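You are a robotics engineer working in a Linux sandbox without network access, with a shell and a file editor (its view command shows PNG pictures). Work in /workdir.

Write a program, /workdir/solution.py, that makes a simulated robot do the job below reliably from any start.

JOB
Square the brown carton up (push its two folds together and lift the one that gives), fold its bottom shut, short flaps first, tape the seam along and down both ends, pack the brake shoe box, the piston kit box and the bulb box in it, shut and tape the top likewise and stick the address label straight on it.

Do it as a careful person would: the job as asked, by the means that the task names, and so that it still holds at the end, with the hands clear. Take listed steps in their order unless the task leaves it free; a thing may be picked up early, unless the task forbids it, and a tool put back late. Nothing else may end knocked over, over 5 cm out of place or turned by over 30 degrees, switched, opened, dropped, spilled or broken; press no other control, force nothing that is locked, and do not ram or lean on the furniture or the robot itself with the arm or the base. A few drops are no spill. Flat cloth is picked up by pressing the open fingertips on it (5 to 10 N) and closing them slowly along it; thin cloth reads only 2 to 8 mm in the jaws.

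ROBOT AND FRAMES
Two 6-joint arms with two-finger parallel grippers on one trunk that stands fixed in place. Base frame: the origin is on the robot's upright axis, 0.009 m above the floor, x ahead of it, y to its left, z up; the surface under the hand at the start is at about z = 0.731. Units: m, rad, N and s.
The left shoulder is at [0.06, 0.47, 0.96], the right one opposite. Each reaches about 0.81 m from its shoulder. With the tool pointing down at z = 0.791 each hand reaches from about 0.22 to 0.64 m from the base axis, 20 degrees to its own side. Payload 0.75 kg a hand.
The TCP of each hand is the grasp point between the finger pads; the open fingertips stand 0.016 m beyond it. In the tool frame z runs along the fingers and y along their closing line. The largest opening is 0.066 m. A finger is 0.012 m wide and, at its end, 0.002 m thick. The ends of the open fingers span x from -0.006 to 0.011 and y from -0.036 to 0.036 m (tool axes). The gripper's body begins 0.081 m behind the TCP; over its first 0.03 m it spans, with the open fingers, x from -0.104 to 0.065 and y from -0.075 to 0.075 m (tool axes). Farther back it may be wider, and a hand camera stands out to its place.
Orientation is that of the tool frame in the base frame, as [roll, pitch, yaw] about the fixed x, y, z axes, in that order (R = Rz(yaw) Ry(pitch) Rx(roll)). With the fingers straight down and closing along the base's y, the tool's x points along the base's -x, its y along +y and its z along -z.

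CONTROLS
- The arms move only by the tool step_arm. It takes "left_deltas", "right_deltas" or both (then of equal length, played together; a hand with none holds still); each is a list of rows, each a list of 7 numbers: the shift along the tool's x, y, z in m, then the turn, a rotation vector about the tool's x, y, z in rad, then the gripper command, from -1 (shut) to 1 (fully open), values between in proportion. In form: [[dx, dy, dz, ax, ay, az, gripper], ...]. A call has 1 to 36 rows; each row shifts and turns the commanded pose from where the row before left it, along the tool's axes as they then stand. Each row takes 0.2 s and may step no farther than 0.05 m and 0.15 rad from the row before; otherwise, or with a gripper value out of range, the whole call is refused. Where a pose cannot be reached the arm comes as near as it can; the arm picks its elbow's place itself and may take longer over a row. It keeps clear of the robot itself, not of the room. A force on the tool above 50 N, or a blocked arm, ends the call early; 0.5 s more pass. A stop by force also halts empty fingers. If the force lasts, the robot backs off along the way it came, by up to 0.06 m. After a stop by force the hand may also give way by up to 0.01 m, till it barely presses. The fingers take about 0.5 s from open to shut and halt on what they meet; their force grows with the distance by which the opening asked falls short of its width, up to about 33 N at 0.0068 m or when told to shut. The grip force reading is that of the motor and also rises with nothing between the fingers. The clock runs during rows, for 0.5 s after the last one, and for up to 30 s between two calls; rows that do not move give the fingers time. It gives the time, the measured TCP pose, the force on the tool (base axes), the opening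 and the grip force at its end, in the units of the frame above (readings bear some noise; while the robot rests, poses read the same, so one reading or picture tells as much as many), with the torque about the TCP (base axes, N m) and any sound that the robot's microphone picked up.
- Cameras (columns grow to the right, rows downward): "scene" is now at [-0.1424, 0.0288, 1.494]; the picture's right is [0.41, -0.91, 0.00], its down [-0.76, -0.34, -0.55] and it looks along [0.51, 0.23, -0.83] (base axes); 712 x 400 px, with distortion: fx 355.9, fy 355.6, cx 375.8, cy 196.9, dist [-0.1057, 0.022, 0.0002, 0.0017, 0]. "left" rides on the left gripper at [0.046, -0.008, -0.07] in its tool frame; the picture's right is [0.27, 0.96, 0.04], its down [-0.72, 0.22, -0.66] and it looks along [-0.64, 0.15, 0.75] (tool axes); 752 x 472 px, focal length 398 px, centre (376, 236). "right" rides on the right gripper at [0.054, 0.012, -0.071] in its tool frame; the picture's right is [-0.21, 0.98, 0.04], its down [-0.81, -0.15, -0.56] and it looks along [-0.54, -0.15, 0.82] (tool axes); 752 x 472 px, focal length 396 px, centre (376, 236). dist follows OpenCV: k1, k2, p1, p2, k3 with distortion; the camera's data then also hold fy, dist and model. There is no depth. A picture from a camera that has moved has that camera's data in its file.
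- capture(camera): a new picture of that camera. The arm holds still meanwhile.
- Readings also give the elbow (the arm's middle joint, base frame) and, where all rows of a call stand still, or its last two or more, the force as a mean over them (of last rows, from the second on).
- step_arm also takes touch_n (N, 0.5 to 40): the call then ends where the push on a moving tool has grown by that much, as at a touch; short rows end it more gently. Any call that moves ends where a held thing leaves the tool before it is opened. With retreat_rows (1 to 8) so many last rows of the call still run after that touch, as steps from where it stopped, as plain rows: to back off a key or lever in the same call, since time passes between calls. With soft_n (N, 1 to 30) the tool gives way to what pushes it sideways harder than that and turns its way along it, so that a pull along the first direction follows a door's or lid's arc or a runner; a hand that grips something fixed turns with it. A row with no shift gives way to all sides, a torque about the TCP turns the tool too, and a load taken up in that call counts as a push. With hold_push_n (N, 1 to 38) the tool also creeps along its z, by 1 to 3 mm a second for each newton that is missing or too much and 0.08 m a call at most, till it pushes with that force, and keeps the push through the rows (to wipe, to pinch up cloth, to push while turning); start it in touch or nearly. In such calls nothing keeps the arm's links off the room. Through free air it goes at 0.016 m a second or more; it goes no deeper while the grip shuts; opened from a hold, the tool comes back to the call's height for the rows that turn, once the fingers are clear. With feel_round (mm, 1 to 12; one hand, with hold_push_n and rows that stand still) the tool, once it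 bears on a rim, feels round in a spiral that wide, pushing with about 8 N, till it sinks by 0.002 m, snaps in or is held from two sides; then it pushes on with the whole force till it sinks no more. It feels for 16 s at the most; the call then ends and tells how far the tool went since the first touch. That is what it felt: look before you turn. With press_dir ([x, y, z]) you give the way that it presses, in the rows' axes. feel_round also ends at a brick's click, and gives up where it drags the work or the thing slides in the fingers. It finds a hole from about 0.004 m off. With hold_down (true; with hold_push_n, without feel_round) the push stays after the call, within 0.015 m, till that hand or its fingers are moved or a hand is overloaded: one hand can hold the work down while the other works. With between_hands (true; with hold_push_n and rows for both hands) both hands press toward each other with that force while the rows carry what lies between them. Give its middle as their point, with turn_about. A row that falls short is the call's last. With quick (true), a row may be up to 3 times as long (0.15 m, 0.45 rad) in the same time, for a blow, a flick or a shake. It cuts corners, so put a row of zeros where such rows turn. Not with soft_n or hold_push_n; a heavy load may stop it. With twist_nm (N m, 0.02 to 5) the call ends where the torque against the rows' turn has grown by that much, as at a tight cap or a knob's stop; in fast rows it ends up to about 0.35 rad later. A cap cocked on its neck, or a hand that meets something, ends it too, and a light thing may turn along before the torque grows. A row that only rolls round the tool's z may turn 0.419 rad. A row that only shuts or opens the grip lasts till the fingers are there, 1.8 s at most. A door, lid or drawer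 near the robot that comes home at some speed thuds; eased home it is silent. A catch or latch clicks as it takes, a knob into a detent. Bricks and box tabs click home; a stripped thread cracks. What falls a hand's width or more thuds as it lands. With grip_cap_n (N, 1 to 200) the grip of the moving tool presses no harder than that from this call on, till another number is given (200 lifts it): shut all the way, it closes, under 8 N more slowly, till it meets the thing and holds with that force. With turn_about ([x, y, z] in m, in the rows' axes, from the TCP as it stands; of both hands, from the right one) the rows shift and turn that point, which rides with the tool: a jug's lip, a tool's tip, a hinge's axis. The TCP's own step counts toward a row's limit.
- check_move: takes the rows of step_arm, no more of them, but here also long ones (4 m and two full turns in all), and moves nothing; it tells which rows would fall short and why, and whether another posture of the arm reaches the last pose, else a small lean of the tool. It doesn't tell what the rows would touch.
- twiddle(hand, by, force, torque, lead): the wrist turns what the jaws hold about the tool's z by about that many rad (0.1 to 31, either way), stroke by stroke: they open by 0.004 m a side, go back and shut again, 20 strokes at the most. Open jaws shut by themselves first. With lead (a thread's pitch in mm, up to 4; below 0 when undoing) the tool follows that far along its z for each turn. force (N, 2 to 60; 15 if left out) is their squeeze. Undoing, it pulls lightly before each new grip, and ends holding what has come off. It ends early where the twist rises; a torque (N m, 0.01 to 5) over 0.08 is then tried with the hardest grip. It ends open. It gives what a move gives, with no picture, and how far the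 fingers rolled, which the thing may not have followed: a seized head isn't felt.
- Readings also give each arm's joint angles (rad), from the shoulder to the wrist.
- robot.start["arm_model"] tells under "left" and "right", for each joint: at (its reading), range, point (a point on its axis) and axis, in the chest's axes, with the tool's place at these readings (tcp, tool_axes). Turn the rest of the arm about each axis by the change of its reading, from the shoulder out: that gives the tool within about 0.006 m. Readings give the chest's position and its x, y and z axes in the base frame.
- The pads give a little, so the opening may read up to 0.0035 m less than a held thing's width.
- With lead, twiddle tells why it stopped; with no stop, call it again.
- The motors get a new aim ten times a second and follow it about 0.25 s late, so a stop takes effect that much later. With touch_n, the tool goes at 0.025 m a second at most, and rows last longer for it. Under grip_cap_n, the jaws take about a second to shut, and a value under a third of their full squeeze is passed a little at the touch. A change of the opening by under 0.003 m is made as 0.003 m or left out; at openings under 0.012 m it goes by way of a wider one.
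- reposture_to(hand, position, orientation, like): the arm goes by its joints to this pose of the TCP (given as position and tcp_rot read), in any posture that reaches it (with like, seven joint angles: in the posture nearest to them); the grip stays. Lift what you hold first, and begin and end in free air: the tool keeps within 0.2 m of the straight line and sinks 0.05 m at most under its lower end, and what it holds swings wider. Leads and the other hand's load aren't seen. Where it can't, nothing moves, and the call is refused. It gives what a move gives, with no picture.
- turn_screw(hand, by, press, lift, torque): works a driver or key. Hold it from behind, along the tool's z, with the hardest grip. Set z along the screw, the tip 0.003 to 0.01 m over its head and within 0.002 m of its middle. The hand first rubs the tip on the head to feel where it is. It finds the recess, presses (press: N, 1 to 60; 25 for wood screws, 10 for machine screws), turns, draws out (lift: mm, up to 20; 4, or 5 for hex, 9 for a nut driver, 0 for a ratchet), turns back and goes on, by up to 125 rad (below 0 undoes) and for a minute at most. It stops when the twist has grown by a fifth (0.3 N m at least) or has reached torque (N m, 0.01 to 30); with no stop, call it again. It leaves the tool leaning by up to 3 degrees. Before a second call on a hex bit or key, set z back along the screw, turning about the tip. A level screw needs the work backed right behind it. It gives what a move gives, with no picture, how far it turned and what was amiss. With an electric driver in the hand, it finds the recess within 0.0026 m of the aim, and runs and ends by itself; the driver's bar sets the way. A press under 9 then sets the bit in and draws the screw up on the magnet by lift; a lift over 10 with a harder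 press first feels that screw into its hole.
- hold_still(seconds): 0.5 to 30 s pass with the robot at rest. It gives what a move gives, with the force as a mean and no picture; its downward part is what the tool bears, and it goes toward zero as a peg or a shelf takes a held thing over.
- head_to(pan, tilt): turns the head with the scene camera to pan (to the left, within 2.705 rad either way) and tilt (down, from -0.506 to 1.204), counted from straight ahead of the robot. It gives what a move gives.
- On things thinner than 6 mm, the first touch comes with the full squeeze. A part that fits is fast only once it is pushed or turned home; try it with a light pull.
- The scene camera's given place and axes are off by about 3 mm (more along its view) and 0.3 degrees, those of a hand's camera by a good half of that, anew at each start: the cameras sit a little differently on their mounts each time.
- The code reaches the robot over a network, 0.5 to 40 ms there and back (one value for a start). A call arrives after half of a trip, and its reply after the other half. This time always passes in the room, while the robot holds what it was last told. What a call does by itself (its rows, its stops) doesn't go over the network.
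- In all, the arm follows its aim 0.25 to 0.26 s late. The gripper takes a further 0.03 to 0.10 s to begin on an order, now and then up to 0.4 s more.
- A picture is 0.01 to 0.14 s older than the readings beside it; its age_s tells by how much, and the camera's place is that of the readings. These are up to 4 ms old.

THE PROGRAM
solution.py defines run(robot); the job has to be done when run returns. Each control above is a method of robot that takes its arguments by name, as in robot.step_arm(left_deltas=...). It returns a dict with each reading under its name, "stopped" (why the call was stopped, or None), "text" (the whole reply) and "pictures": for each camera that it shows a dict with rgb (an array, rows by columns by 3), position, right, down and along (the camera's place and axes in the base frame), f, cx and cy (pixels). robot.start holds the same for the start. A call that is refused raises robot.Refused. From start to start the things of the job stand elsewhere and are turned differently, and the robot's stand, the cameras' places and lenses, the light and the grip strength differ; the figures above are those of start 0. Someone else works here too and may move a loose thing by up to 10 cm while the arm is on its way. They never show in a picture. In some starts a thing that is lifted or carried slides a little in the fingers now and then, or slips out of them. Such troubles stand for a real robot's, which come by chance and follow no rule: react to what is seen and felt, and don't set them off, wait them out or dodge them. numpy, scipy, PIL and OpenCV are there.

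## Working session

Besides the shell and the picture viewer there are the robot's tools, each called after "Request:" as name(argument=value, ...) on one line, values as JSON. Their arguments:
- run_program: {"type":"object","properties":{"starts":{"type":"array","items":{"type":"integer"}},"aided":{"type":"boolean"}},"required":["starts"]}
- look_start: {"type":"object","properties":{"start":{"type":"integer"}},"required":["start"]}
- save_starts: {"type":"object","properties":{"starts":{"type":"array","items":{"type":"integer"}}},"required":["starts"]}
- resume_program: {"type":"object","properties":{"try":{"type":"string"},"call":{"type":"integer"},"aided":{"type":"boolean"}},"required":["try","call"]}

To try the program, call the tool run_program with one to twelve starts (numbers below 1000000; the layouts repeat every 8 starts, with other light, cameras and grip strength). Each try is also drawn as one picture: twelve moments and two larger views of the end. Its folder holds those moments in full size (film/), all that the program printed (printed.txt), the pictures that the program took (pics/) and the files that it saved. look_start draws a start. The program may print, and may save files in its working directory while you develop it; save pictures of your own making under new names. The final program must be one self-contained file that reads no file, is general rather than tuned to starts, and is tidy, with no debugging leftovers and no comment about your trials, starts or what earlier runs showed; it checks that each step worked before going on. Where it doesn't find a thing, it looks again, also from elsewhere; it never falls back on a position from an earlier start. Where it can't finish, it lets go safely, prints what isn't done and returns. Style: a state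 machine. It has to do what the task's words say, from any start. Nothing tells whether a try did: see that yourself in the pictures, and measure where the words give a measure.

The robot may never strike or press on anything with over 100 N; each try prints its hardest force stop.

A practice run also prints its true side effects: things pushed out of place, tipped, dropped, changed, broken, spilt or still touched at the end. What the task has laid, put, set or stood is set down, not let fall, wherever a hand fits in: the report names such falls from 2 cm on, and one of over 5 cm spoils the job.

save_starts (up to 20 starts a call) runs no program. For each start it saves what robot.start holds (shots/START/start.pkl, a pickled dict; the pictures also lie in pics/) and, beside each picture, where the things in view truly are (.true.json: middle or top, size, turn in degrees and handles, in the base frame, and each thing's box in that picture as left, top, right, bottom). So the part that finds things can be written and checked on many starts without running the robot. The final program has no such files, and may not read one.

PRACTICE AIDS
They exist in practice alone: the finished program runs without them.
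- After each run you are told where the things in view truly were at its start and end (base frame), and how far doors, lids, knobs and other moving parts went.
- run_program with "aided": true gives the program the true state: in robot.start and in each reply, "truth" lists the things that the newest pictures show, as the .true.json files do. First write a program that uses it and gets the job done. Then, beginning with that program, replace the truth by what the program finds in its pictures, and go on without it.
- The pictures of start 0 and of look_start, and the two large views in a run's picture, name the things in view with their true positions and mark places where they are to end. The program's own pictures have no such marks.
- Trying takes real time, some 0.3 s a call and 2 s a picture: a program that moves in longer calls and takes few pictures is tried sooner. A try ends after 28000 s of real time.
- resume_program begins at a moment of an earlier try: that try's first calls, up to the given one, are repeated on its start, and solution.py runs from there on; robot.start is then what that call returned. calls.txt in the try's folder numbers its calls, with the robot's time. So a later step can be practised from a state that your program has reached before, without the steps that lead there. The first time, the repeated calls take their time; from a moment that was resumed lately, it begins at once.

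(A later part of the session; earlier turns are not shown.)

```bash
cd /workdir && ls && wc -l p/*.py
```

```text
L
LD
LL
__pycache__
ed.py
exp
mk
mk2
old
p
pics
runs
shots
solution.py
src
start0
t
  302 p/a_geom.py
  176 p/b_things.py
  251 p/c_eyes.py
  510 p/d_job.py
   56 p/z_dev.py
 1295 total
```

```bash
cd /workdir && cat p/d_job.py | head -520
```

```text
# ---------------------------------------------------------------- the job

PARK = {hand: Pose(vec(0.33, -0.35 * SIDE[hand], 1.12), axes(-Z, -X)) for hand in HANDS}
VIEWPOINTS = ((0, 55, 0, 0.36), (-35, 55, 10, 0.3), (-30, 65, 80, 0.3), (0, 75, 130, 0.3), (20, 60, 60, 0.22), (35, 55, -10, 0.3),
              (30, 65, -80, 0.3), (0, 75, -130, 0.3), (-20, 60, -60, 0.22))
WORK_PLACE = ((0.385, 0.03), (-0.085, 0.03), (rad(-63), 0.05))
REST_PLACE = ((0.38, 0.05), (-0.08, 0.08), (rad(-75), 0.2))
PACK_PLACE = ((0.35, 0.05), (-0.04, 0.06), (rad(-90), 0.17))
FOLD_SPANS = ((0, 0.053), (0.01, 0.036), (-0.01, 0.036), (0.018, 0.02), (-0.018, 0.02))
CLAMP_GAP, SQUEEZE, BOX_BITE = 0.043, 0.01, 0.02


def clamp(middle, yaw, roll_deg, dips_deg, clearance):
    """Both hands' fingertips on the end walls; they hold only while the dips stay under about 16 degrees."""
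    along = level(yaw)
    up, poses = turn(along, rad(roll_deg)) @ Z, {}
    for hand, dip in zip(HANDS, rad(dips_deg)):
        inward = -SIDE[hand] * along
        spot = middle - inward * (LENGTH / 2 + CARD + clearance + 0.006 * abs(sin(dip)))
        poses[hand] = fingertips(spot, axes(inward * cos(dip) - up * sin(dip), -up), CLAMP_GAP)
    return poses


def pinch(carton, hand, side, angle_deg, gap=None):
    """The hand at its own end of a long flap that stands at that angle."""
    flap = carton.flap(side, rad(angle_deg))
    inward = -SIDE[hand] * carton.R[:, 0]
    R = axes(inward * cos(rad(22)) - flap.R[:, 2] * sin(rad(22)), -flap.R[:, 2])
    return fingertips(flap.at(0, 0, 0.048) - inward * (LENGTH / 2 - 0.022), R, gap)


def gun_grip(gun, gap=None):
    """The right hand on the handle, a little askew if the wrist could not turn far enough otherwise."""
    return roomiest('right', [Pose(gun.at(*GUN_GRIP), turn(Z, skew) @ gun.R @ GUN_IN_HAND, gap) for skew in rad([0, 4, -4, 8, -8])], [])


def gun_hand(lid, along, height, lean_deg):
    """The right hand's pose for a place of the roller; the handle leans by lean_deg the way the gun travels."""
    u, lean = lid.R[:, 0], rad(lean_deg)
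    gun = np.column_stack([u * sin(lean) - Z * cos(lean), u * cos(lean) + Z * sin(lean), -lid.R[:, 1]])
    return Pose(lid.at(along, 0, height) + gun @ (GUN_GRIP - GUN_ROLLER), gun @ GUN_IN_HAND)


def steady(lid, up):
    """The left hand on the lid's far corner, out of the gun's way."""
    away = lid.R @ level(rad(112))
    return fingertips(lid.at(-0.092, 0.058, up), axes(dipped(-away, 55), np.cross(Z, away)), 0)


def viewing(hand, target, aside_deg, dip_deg, roll_deg, away):
    """The hand pose from which its camera sees a target above the fingers."""
    sight = dipped(level(heading(target - SHOULDER[hand]) + SIDE[hand] * rad(aside_deg)), dip_deg)
    R = turn(sight, SIDE[hand] * rad(roll_deg)) @ axes(sight, -Z) @ turn(Y, rad(28))
    return Pose(target - sight * away - R @ vec(0.05, 0, -0.07), R, WIDE)


def box_grip(box, way, lean_deg, from_end=0.036, dip_deg=65):
    """The left hand across a box, dipped along it one way or the other and leaning toward the robot."""
    (length, width, height), along = box.size, box.R[:, 0] * way * -np.sign(box.R[1, 0])
    lean = rad(lean_deg) * np.sign(np.cross(Z, along) @ (box.p - SHOULDER['left']))
    jut = (BOX_BITE + width / 2 * abs(sin(lean))) * np.tan(lean)
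    top = Pose(box.p + along * (length / 2 - from_end) + Z * height, turn(along, lean))
    gap = width * cos(lean) + abs(jut) + 0.016
    return top @ fingertips(-Z * BOX_BITE - np.cross(Z, along) * jut / 2, axes(dipped(along, dip_deg), -along), gap, x=0)


def box_slot(carton, slot, size, height):
    """The left hand with a box at a height over its place: slots 1 and -1 are at the carton's ends, 0 between them."""
    w = carton.R[:, 1]
    lean, aside = mix((rad(12), 0), (rad(18) * slot, 0.059 * slot), np.interp(height, [0.06, 0.18], [1, 0]))
    spot = carton.at(aside, 0.026, 1.5 * CARD - HEIGHT / 2 + height + size[2] - BOX_BITE + abs(sin(lean)) * size[1] / 2)
    return fingertips(spot, turn(w, -lean) @ axes(dipped(w, 65), -w), x=0)


class Job:
    """A state machine: each state is a method that does one step, checks it and names the next state."""

    def __init__(self, robot):
        self.arms = Arms(robot)
        self.eyes = Eyes(robot, self.arms)
        self.state = 'survey'
        self.upright = False
        self.table = self.carton = self.gun = self.label = None
        self.boxes = []

    def run(self):
        while self.state != 'done':
            checkpoint(self)  #D
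            self.state = getattr(self, self.state)()
        checkpoint(self)  #D

    def look(self):
        self.carton = self.eyes.follow(self.carton)
        return self.carton

    def inspect(self, hand, thing, away=0.24):
        """Looks at a thing closely with a hand's camera."""
        poses = [viewing(hand, thing.p, 0, dip_deg, 0, away) for dip_deg in (70, 60, 50, 40, 33)]
        self.arms.swing(**{hand: roomiest(hand, poses, self.blocks() + self.carton.blocks(), 0.02)})
        return self.eyes.follow(thing, hand)

    def blocks(self, but=None):
        return [block for thing in (self.gun, self.label, *self.boxes) if thing is not but for block in thing.blocks()]

    def survey(self):
        arms, eyes = self.arms, self.eyes
        arms.reply = arms.robot.head_to(pan=0, tilt=0.95)
        for hand in HANDS:
            arms.take_up(hand)
        arms.swing(**PARK)
        views = [eyes.view()]
        carton = eyes.find_carton(views[0])
        for hand in HANDS:
            for viewpoint in VIEWPOINTS:
                pose = viewing(hand, carton.at(SIDE[hand] * 0.06, 0, 0), *viewpoint)
                if spare_reach(hand, pose) > 0.02 and joint_room(best_posture(hand, [pose])) > 0.1:
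                    arms.swing(**{hand: pose})
                    views.append(eyes.view(hand))
            arms.swing(**{hand: PARK[hand]})
        views.append(eyes.view())
        self.carton, shares = eyes.calibrate(views, carton)
        self.table, self.gun, self.label, self.boxes = eyes.find_rest(views[-1], self.carton)
        return 'square'

    def square(self):
        arms, carton = self.arms, self.look()
        u, foot = carton.R[:, 0], carton.wall(NEAR).at(0, -CARD / 2, 0)

        slide = np.clip(foot[1] + 0.04, 0.04, 0.085)

        def at_fold(hand, height, out, tilt_deg, aside, gap):
            outward, fold = SIDE[hand] * u, LENGTH / 2 + WIDTH * (hand == 'right')
            spot = foot + outward * (fold + out) + np.cross(Z, u) * aside + Z * height
            return fingertips(spot, axes(dipped(-outward, 90 - tilt_deg), outward), gap, x=-0.003 + SIDE[hand] * 0.001)

        spans = {hand: max(FOLD_SPANS, key=lambda span: min(0.003, room(hand, at_fold(hand, 0.008, 0.005, 22, *span), self.blocks()))) for hand in HANDS}
        log(spans)  #D

        def left(height, out, tilt_deg=18):
            return at_fold('left', height, out, tilt_deg, *spans['left'])

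        def right(height, out, tilt_deg=25):
            return at_fold('right', height, out, tilt_deg, *spans['right'])

        def opened(angle):
            shift = np.interp(angle, [24, 70], [-0.01, slide])
            radius = WIDTH - np.interp(angle, [12, 24, 60, 80, 95, 120], [0.036, 0.014, 0.004, 0.002, 0.004, 0.002])
            height = CARD + radius * sin(rad(angle)) + np.interp(angle, [12, 50], [0.02, 0])
            give = np.interp(angle, [12, 24, 50, 80, 96], [-0.004, 0, 0.003, 0.002, 0.008])
            return {'left': left(np.interp(angle, [12, 24, 50, 96], [0.002, 0.012, 0.012, 0.036]), give - shift, np.interp(angle, [30, 80], [18, 36])),
                    'right': right(height, shift + radius * cos(rad(angle)) - WIDTH, np.interp(angle, [20, 60, 90, 135], [25, 30, 25, 15]))}

        arms.swing(left=left(0.08, 0.005), right=right(0.08, 0.005, 20))
        arms.line(0.01, left(0.002, 0.005), right(0.011, 0.005, 20), rest=2)
        height = 0.011
        for out in (-0.004, -0.012, -0.02, -0.03, -0.04, -0.048):
            arms.line(0.005, right=right(height, out))
            height += 0.7 * (right(0.011, out).p - arms.pose('right').p)[2]
        arms.line(0.005, right=right(0.045, -0.048))
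        note('up')  #D
        arms.sweep(lambda s: opened(12 + 84 * s), 35)
        note('96')  #D
        arms.line(0.01, left(0.06, 0.04 - slide, 36))
        arms.line(0.025, left(0.2, 0.15, 40))
        arms.sweep(lambda s: {'right': opened(96 + 49 * s)['right']}, 20)
        note('145')  #D
        arms.line(0.008, right=arms.pose('right').moved(Z * 0.09 + u * 0.05), rest=6)
        arms.line(0.025, right=right(0.25, 0.1, 40))
        arms.swing(**PARK)
        self.carton = carton.varied(vec(*u * slide, 0, rad(81), 0, 0, 0, 0, 0))
        return 'stand'

    def stand(self):
        self.carry(WORK_PLACE, (0, 13, 13, 0.023), (-90, -8, -13, 0.012), self.work_needs)
        return 'fold_short'

    def work_needs(self, carton):
        turning = clamp(carton.at(0, 0.03, 0), heading(carton.R[:, 0]), 60, (12, 12), 0.01)
        return [('left', steady(carton.lid(), 0.03)), *({} if self.upright else turning).items()]

    def free_place(self, carton, place, needs):
        """The carton set down as near to a place as leaves room for it and for the hands' poses that needs() lists."""
        blocks = self.blocks()
        wish, play = np.array(place).T
        foot = np.min(np.vstack(carton.solids())[:, 2])
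        carton = carton.varied(vec(*wish[:2] - carton.p[:2], self.table.p[2] - foot, wish[2] - heading(carton.R[:, 0])))

        def merit(change):
            moved = carton.varied(change)
            hull, = moved.blocks()
            margins = [min(distance(hull, block), distance(block, hull)) for block in blocks]
            margins.append((moved.p - self.table.p) @ self.table.R[:, 0] - 0.025)
            margins += [room(hand, pose, blocks) for hand, pose in needs(moved)]
            return -np.sum(np.minimum(np.array(margins) - 0.02, 0) ** 2) - 0.02 * norm(change * (1, 1, 1, 0.15)) ** 2

        steps = np.linspace(-1, 1, 7)
        return carton.varied(max((np.insert(play * (x, y, yaw), 2, 0) for x in steps for y in steps for yaw in steps[::3]), key=merit))

    def carry(self, place, first, last, needs=lambda carton: []):
        """Takes the carton between both hands and sets it down near a place, rolled as the hands roll.

        first and last hold the hands' roll, their two dips and the grip's height over the carton's middle."""
        arms, carton = self.arms, self.look()
        quarter = turn(carton.R[:, 0], rad(last[0] - first[0]))
        lever = Z * first[3] + quarter[2] * last[3]
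        corners = np.vstack(carton.solids()) - carton.p - lever
        goal = self.free_place(replace(carton, R=quarter @ carton.R), place, lambda moved: [
            *needs(moved), *clamp(moved.at(*carton.R.T @ lever), heading(moved.R[:, 0]), last[0], last[1:3], 0.01).items()])

        def hands(s, clearance, lift=0.0):
            middle, yaw, roll, *dips = mix(*[(end.at(*carton.R.T @ lever), heading(end.R[:, 0]), *grip[:3])
                                             for end, grip in ((carton, first), (goal, last))], s)
            middle[2] = self.table.p[2] + lift - np.min(corners @ turn(carton.R[:, 0], rad(roll - first[0]))[2])
            return clamp(middle, yaw, roll, dips, clearance)

        arms.swing(**{hand: [hands(0, 0.04, 0.1)[hand], hands(0.5, 0)[hand], hands(1, 0)[hand]] for hand in HANDS})
        arms.line(**hands(0, 0.012))
        arms.line(0.004, **hands(0, -SQUEEZE))
        arms.line(0.006, **hands(0, -SQUEEZE, 0.028))
        note('lifted')  #D
        arms.sweep(lambda s: hands(s, -SQUEEZE, 0.028), 24)
        note('moved')  #D
        arms.line(0.005, **hands(1, -SQUEEZE, 0.002))
        arms.line(0.005, **hands(1, 0.015, 0.002))
        arms.line(**hands(1, 0.03, 0.14))
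        arms.swing(**PARK)
        self.carton = goal

    def fold_short(self):
        arms, found = self.arms, self.look()
        skew = found.shape[0] - np.pi / 2

        def push(angle_deg, squared, off=0.0, up=0.0):
            carton = replace(found, R=turn(Z, skew * squared) @ found.R, shape=found.shape - np.eye(6)[0] * skew * min(squared, 1))
            u, w = carton.R[:, 0], carton.R[:, 1]
            poses = {}
            for hand, side in zip(HANDS, (LEFT, RIGHT)):
                dip = np.interp(angle_deg, [0, 90, 120, 145], [45, 52, 68, 80])
                R = turn(u, rad(8)) @ axes(dipped(-SIDE[hand] * u, dip), -w)
                poses[hand] = fingertips(carton.flap(side, rad(angle_deg)).at(0, -0.003 - off, 0.045) + w * 0.012 + Z * up, R, 0)
            return poses

        arms.swing(**{hand: [push(0, 0, 0.06, 0.02)[hand], push(90, 1)[hand], push(140, 1)[hand]] for hand in HANDS})
        arms.line(**push(0, 0, 0.012))
        most = 130 if self.upright else 142
        keys = [(0, 0, 0.012), (0, 0, 0), (35, 0, 0), (55, 0.9, 0), (70, 1.5, 0), (100, 1.8, 0), (most, 1.8, 0), (65, 1.8, 0.01)]
        for a, b, count in zip(keys, keys[1:], (3, 7, 6, 6, 8, 10, 12)):
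            arms.sweep(lambda s: push(*mix(a, b, s)), count)
            note(b[0])  #D
        arms.line(**push(30, 1.8, 0.03, 0.08))
        arms.swing(**PARK)
        self.carton = found.folded(0, 68, 0, 68)
        return 'fold_long'

    def fold_long(self):
        arms, carton = self.arms, self.look()
        lid, start = carton.lid(), carton.flap_deg(FAR)
        u, w = carton.R[:, 0], carton.R[:, 1]

        def hold(up):
            return fingertips(lid.at(-0.052, 0.012, up - 0.016), turn(u, rad(14)) @ axes(dipped(-u, 67), -w), WIDE, y=0.035)

        def roll(a, b):
            arms.sweep(lambda s: {'left': pinch(carton, 'left', FAR, a + (b - a) * s)}, 1 + int(abs(b - a) / 4))

        grip = pinch(carton, 'left', FAR, start, 0.04)
        arms.swing(left=[grip.back(0.08).moved(Z * 0.03), grip, pinch(carton, 'left', FAR, 80)], right=hold(0.14))
        arms.line(left=grip.back(0.05))
        arms.line(left=grip, right=hold(0.06))
        arms.jaws('left', 0, 15)
        arms.line(0.005, right=hold(0))
        note('held')  #D
        roll(start, 44)
        note('44')  #D
        arms.line(0.01, right=hold(0.14))
        arms.swing(right=PARK['right'])
        roll(44, 76)
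        roll(76, 38)
        arms.jaws('left', 0.03)
        arms.line(left=pinch(carton, 'left', FAR, 38).back(0.07))
        arms.swing(left=PARK['left'])
        self.carton = carton.folded(0, 86, 36, 86)
        return 'press_flaps'

    def press_flaps(self):
        arms, carton = self.arms, self.look()
        u, w = carton.R[:, 0], carton.R[:, 1]
        near, far = carton.flap_deg(NEAR), carton.flap_deg(FAR)

        def left(angle_deg, off=0.0, gap=0.0, lean_deg=12):
            spot = carton.flap(FAR, rad(angle_deg)).at(0.05, -0.002 - off, 0.047)
            R = turn(u, rad(-lean_deg)) @ axes(dipped(u, 62), -Z)
            return fingertips(spot, R, gap, x=0.009, y=gap / 2 + 0.001)

        def right(angle_deg, off=0.0):
            spot = carton.flap(NEAR, rad(angle_deg)).at(-0.02, -0.003 - off, 0.047)
            return fingertips(spot, axes(dipped(w, 45 + angle_deg / 7), -u), 0)

        arms.swing(left=left(far, 0.012).back(0.08), right=[right(near, 0.05).moved(Z * 0.06), right(90)])
        arms.line(left=left(far, 0.012), right=right(near, 0.012))
        arms.line(0.005, left(far), right(near, 0.002))
        arms.sweep(lambda s: {'left': left(far + (90 - far) * s)}, 11)
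        arms.line(0.004, arms.pressing('left', left(90), -Z * 10))
        note('pinned')  #D
        arms.sweep(lambda s: {'right': right(near + (90 - near) * s, -0.004)}, 18)
        arms.line(0.004, left(90, -0.005), arms.pressing('right', right(90), -Z * 7))
        note('flat')  #D
        arms.sweep(lambda s: {'left': left(90, -0.005, 0.052 * s)}, 8)
        note('open')  #D
        arms.line(0.004, arms.pressing('left', left(90, 0, 0.052, 0), -Z * 14))
        note('pressed')  #D
        arms.line(0.01, right=right(90).back(0.05).moved(u * 0.02))
        arms.swing(right=arms.aim['right'] - vec(0.6, 0.1, 0, 0, 0, 0))
        arms.swing(right=PARK['right'])
        self.carton = carton.folded(90, 90, 90, 90)
        return 'take_gun'

    def take_gun(self):
        self.gun = self.inspect('right', self.eyes.follow(self.gun), 0.3)
        arms, grip = self.arms, gun_grip(self.gun, 0.05)
        arms.swing(right=grip.back(0.2))
        arms.line(right=grip.back(0.05))
        arms.line(0.01, right=grip)
        arms.jaws('right', 0)
        note('grip')  #D
        arms.line(0.008, right=replace(grip, gap=0).back(0.04))
        arms.line(right=replace(grip, gap=0).back(0.25))
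        return 'tape'

    def tape(self):
        arms, carton = self.arms, self.look()
        lid, u = carton.lid(), carton.R[:, 0]
        end, top = LENGTH / 2 + CARD + ROLLER_RADIUS, ROLLER_RADIUS
        bias, now = np.zeros(2), [end + 0.03, 0.03, -25, 0, 0]

        def at(along, height, lean_deg, push_u, push_z):
            along, height = vec(along, height) + bias
            pose = arms.pressing('right', gun_hand(lid, along, height, lean_deg), u * push_u + Z * push_z, lid.at(along, 0, height))
            return {'right': arms.pressing('right', pose, Z * GUN_WEIGHT, pose.at(*GUN_IN_HAND @ -GUN_GRIP))}

        def roll(*key, step=0.005, rest=1, feel=None):
            count = 1 + int(max(norm(np.subtract(key, now)[:2]) / step, abs(key[2] - now[2]) / 3))
            arms.sweep(lambda s: at(*mix(now, key, s)), count, rest)
            now[:] = key
            roller = lid.R.T @ (arms.pose('right').at(*GUN_IN_HAND @ (GUN_ROLLER - GUN_GRIP)) - lid.p)
            if feel is not None:
                bias[feel] = np.clip(roller[2 * feel] - key[feel], -0.015, 0.015)
            note(I_([key[0]*1000, key[1]*1000, *key[2:]]), 'scene', 'roller', I_(roller * 1000), 'e', I_((arms.aim['right'] - arms.joints('right')) * 1000))  #D
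            return roller[::2] - bias

        arms.swing(right=[gun_hand(lid, *now[:3]), gun_hand(lid, end, -0.045, -30), gun_hand(lid, 0, 0, 10), gun_hand(lid, -end, -0.045, 52)])
        roll(end + 0.015, -0.048, -30, 0, 0, step=0.015)
        arms.heard = ''
        for force in (4, 5, 6, 7, 8, 9, 10):
            roll(end, -0.048, -30, -force, 0, rest=3, feel=0)
            if 'rip' in arms.heard:
                break
        roll(end, -0.048, -30, -force - 1, 0)
        roll(end, -0.005, -30, -force - 1, 0, feel=0)
        for height in np.arange(0.005, 0.04, 0.005):
            along, risen = roll(end - 0.003, height, -30, -5, 0)
            if along < end - 0.008:
                break
        bias[1] = risen - top
        roll(end - 0.016, top + 0.003, -29, -2, 0)
        roll(end - 0.024, top, -28, 0, -8, feel=1)
        roll(0.07, top, -15, 0, -10, feel=1)
        arms.line(0.01, left=arms.pose('left').moved(Z * 0.04 - u * 0.01))
        arms.swing(left=steady(lid, 0.03))
        arms.line(0.005, left=arms.pressing('left', steady(lid, 0), -Z * 15))
        note('hold')  #D
        roll(0, top, 8, 0, -10, feel=1)
        roll(-0.06, top, 25, 0, -10, feel=1)
        roll(-0.105, top, 40, 0, -8, feel=1)
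        roll(-end - 0.004, top - 0.003, 48, 0, -5)
        roll(-end - 0.004, -0.015, 56, 0, 0)
        roll(-end, -0.017, 56, 5, 0, rest=3, feel=0)
        roll(-end, -0.017, 56, 6, 0, rest=3, feel=0)
        roll(-end, -0.055, 56, 6, 0)
        roll(-end, -0.055, 35, 6, 0)
        roll(-end - 0.025, -0.05, 25, 0, 0)
        roll(-end - 0.04, 0.06, 15, 0, 0, step=0.012)
        roll(0.1, 0.1, 0, 0, 0, step=0.02)
        arms.line(0.01, left=steady(lid, 0.05))
        return 'put_gun'

    def put_gun(self):
        arms, grip = self.arms, gun_grip(self.gun)
        arms.swing(left=PARK['left'], right=grip.back(0.25))
        arms.line(right=grip.back(0.04))
        arms.line(0.005, right=grip, rest=3)
        note('down')  #D
        arms.jaws('right', 0.05)
        arms.line(right=grip.back(0.2))
        arms.swing(right=PARK['right'])
        return 'take_label' if self.upright else 'tip_over'

    def tip_over(self):
        self.carry(REST_PLACE, (60, 12, 12, 0), (-30, 12, 12, 0.03),
                   lambda carton: clamp(carton.at(0, -0.036, -0.026), heading(carton.R[:, 0]), 80, (12, 12), 0.01).items())
        return 'set_upright'

    def set_upright(self):
        def needs(carton):
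            carton = replace(carton, R=carton.R * (1, -1, -1))
            return [('left', box_slot(carton, slot, self.boxes[0].size, height)) for slot, height in ((0, 0.21), (0, 0.06), (-1, 0.06))]

        self.carry(PACK_PLACE, (80, 12, 12, 0.036), (-10, 13, 13, 0.026), needs)
        self.carton = Carton(self.carton.p, self.carton.R * (1, -1, -1), vec(np.pi - self.carton.shape[0], 0, 0, 0, 0, np.pi / 2))
        self.upright = True
        return 'pick_box'

    def pick_box(self):
        """Takes the nearest box; one that cannot be taken as it must be held in the carton is first brought closer."""
        self.boxes = sorted(map(self.eyes.follow, self.boxes), key=lambda box: box.p[0])
        box = self.boxes[0] = self.inspect('left', self.boxes[0])
        arms, blocks = self.arms, self.blocks(but=box) + self.carton.blocks()

        def best(grips):
            return roomiest('left', [grip for grip in grips if grip.gap <= max(WIDE + 0.012, box.size[1] + 0.018)], blocks, 0.005)

        grip = best(box_grip(box, way, lean) for way in (1, -1) for lean in range(0, 21, 4))
        fetch = room('left', grip, blocks) < 0
        log('room', room('left', grip, blocks), grip.gap)  #D
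        if fetch:
            grip = best(box_grip(box, way, lean, box.size[0] - 0.025, dip) for way in (1, -1) for lean in range(0, 29, 4) for dip in (65, 57, 50, 45))
        arms.swing(left=grip.back(0.09))
        arms.line(0.01, left=grip, rest=2)
        note('around', 'left')  #D
        arms.jaws('left', 0, 7.5)
        note('grip', 'left')  #D
        if fetch:
            nearer = level(heading(SHOULDER['left'] - box.p) + 0.3) * 0.09
            arms.line(0.006, left=arms.goal('left').moved(nearer + Z * 0.002))
            arms.jaws('left', WIDE)
            arms.line(0.01, left=arms.goal('left').back(0.09))
            arms.swing(left=PARK['left'])
            self.boxes[0] = box.varied(vec(*nearer, 0))
            return 'pick_box'
        arms.line(0.008, left=arms.goal('left').back(0.03).moved(Z * 0.04))
        note('lifted', 'left')  #D
        return 'place_box'

    def place_box(self):
        arms, carton = self.arms, self.look()
        size, slot = self.boxes[0].size, (0, -1, 1)[len(self.boxes) - 1]

        def above(height):
            return box_slot(carton, slot, size, height)

        arms.swing(left=above(0.21).moved(carton.R @ vec(-0.25, 0.05, 0)))
        arms.line(left=above(0.21))
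        note('over')  #D
        arms.sweep(lambda s: {'left': above(0.21 - 0.17 * s)}, 14)
        arms.line(0.005, left=above(0), rest=3)
        note('down')  #D
        arms.jaws('left', size[1] + 0.01)
        arms.sweep(lambda s: {'left': above(0.2 * s)}, 16)
        arms.line(left=above(0.21).moved(carton.R @ vec(-0.25, 0.05, 0)))
        note('out')  #D
        arms.swing(left=PARK['left'])
        self.boxes.pop(0)
        return 'pick_box' if self.boxes else 'shift'

    def shift(self):
        self.carry(WORK_PLACE, (0, 12, 12, 0.024), (0, 12, 12, 0), self.work_needs)
        return 'fold_short'

    def take_label(self):
        arms, label = self.arms, self.inspect('left', self.eyes.follow(self.label))
        along = label.R[:, 0]
        grip = fingertips(label.at(0.014 - LABEL_LENGTH / 2, 0, 0), axes(dipped(along, 18), label.R[:, 1]), 0.02, x=0)
        arms.swing(left=grip.back(0.06).moved(Z * 0.1))
        arms.line(left=grip.back(0.04))
        arms.line(0.006, left=grip)
        arms.jaws('left', 0)
        grip = replace(grip, gap=0)
        arms.line(0.006, left=grip.moved(Z * 0.05 - along * 0.08))
        arms.line(0.01, left=grip.moved(Z * 0.14 - along * 0.13))
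        return 'lay_label'

    def lay_label(self):
        arms, carton = self.arms, self.look()
        lid, u, w = carton.lid(), carton.R[:, 0], carton.R[:, 1]

        def left(angle_deg, gap=0.0):
            spot = lid.at(LABEL_LENGTH / 2 - 0.1 * cos(rad(angle_deg)), 0, 0.005 + 0.1 * sin(rad(angle_deg)))
            return fingertips(spot, axes(dipped(u, 22), w), gap, x=0)

        arms.swing(left=left(35).moved(Z * 0.04))
        arms.line(0.01, left=left(35).moved(Z * 0.01))
        arms.sweep(lambda s: {'left': left(35 * (1 - s))}, 15)
        arms.jaws('left', 0.008)
        arms.line(0.004, left=left(0, 0.008).moved(-u * 0.03))
        arms.line(left=left(0, 0.008).moved(-u * 0.08 + Z * 0.08))
        return 'rub_label'

    def rub_label(self):
        arms, lid = self.arms, self.look().lid()
        spots = [fingertips(lid.at(along, 0, 0), axes(dipped(lid.R[:, 0], 50), -Z), 0.04, x=0.009) for along in np.linspace(0.047, -0.047, 6)]
        arms.swing(left=spots[-1].moved(Z * 0.06))
        for spot in spots:
            arms.line(left=spot.moved(Z * 0.012))
            arms.line(0.006, left=arms.pressing('left', spot, -Z * 9), rest=2)
            arms.line(0.01, left=spot.moved(Z * 0.015))
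        arms.line(left=spots[-1].moved(Z * 0.08))
        arms.swing(**PARK)
        return 'done'
```

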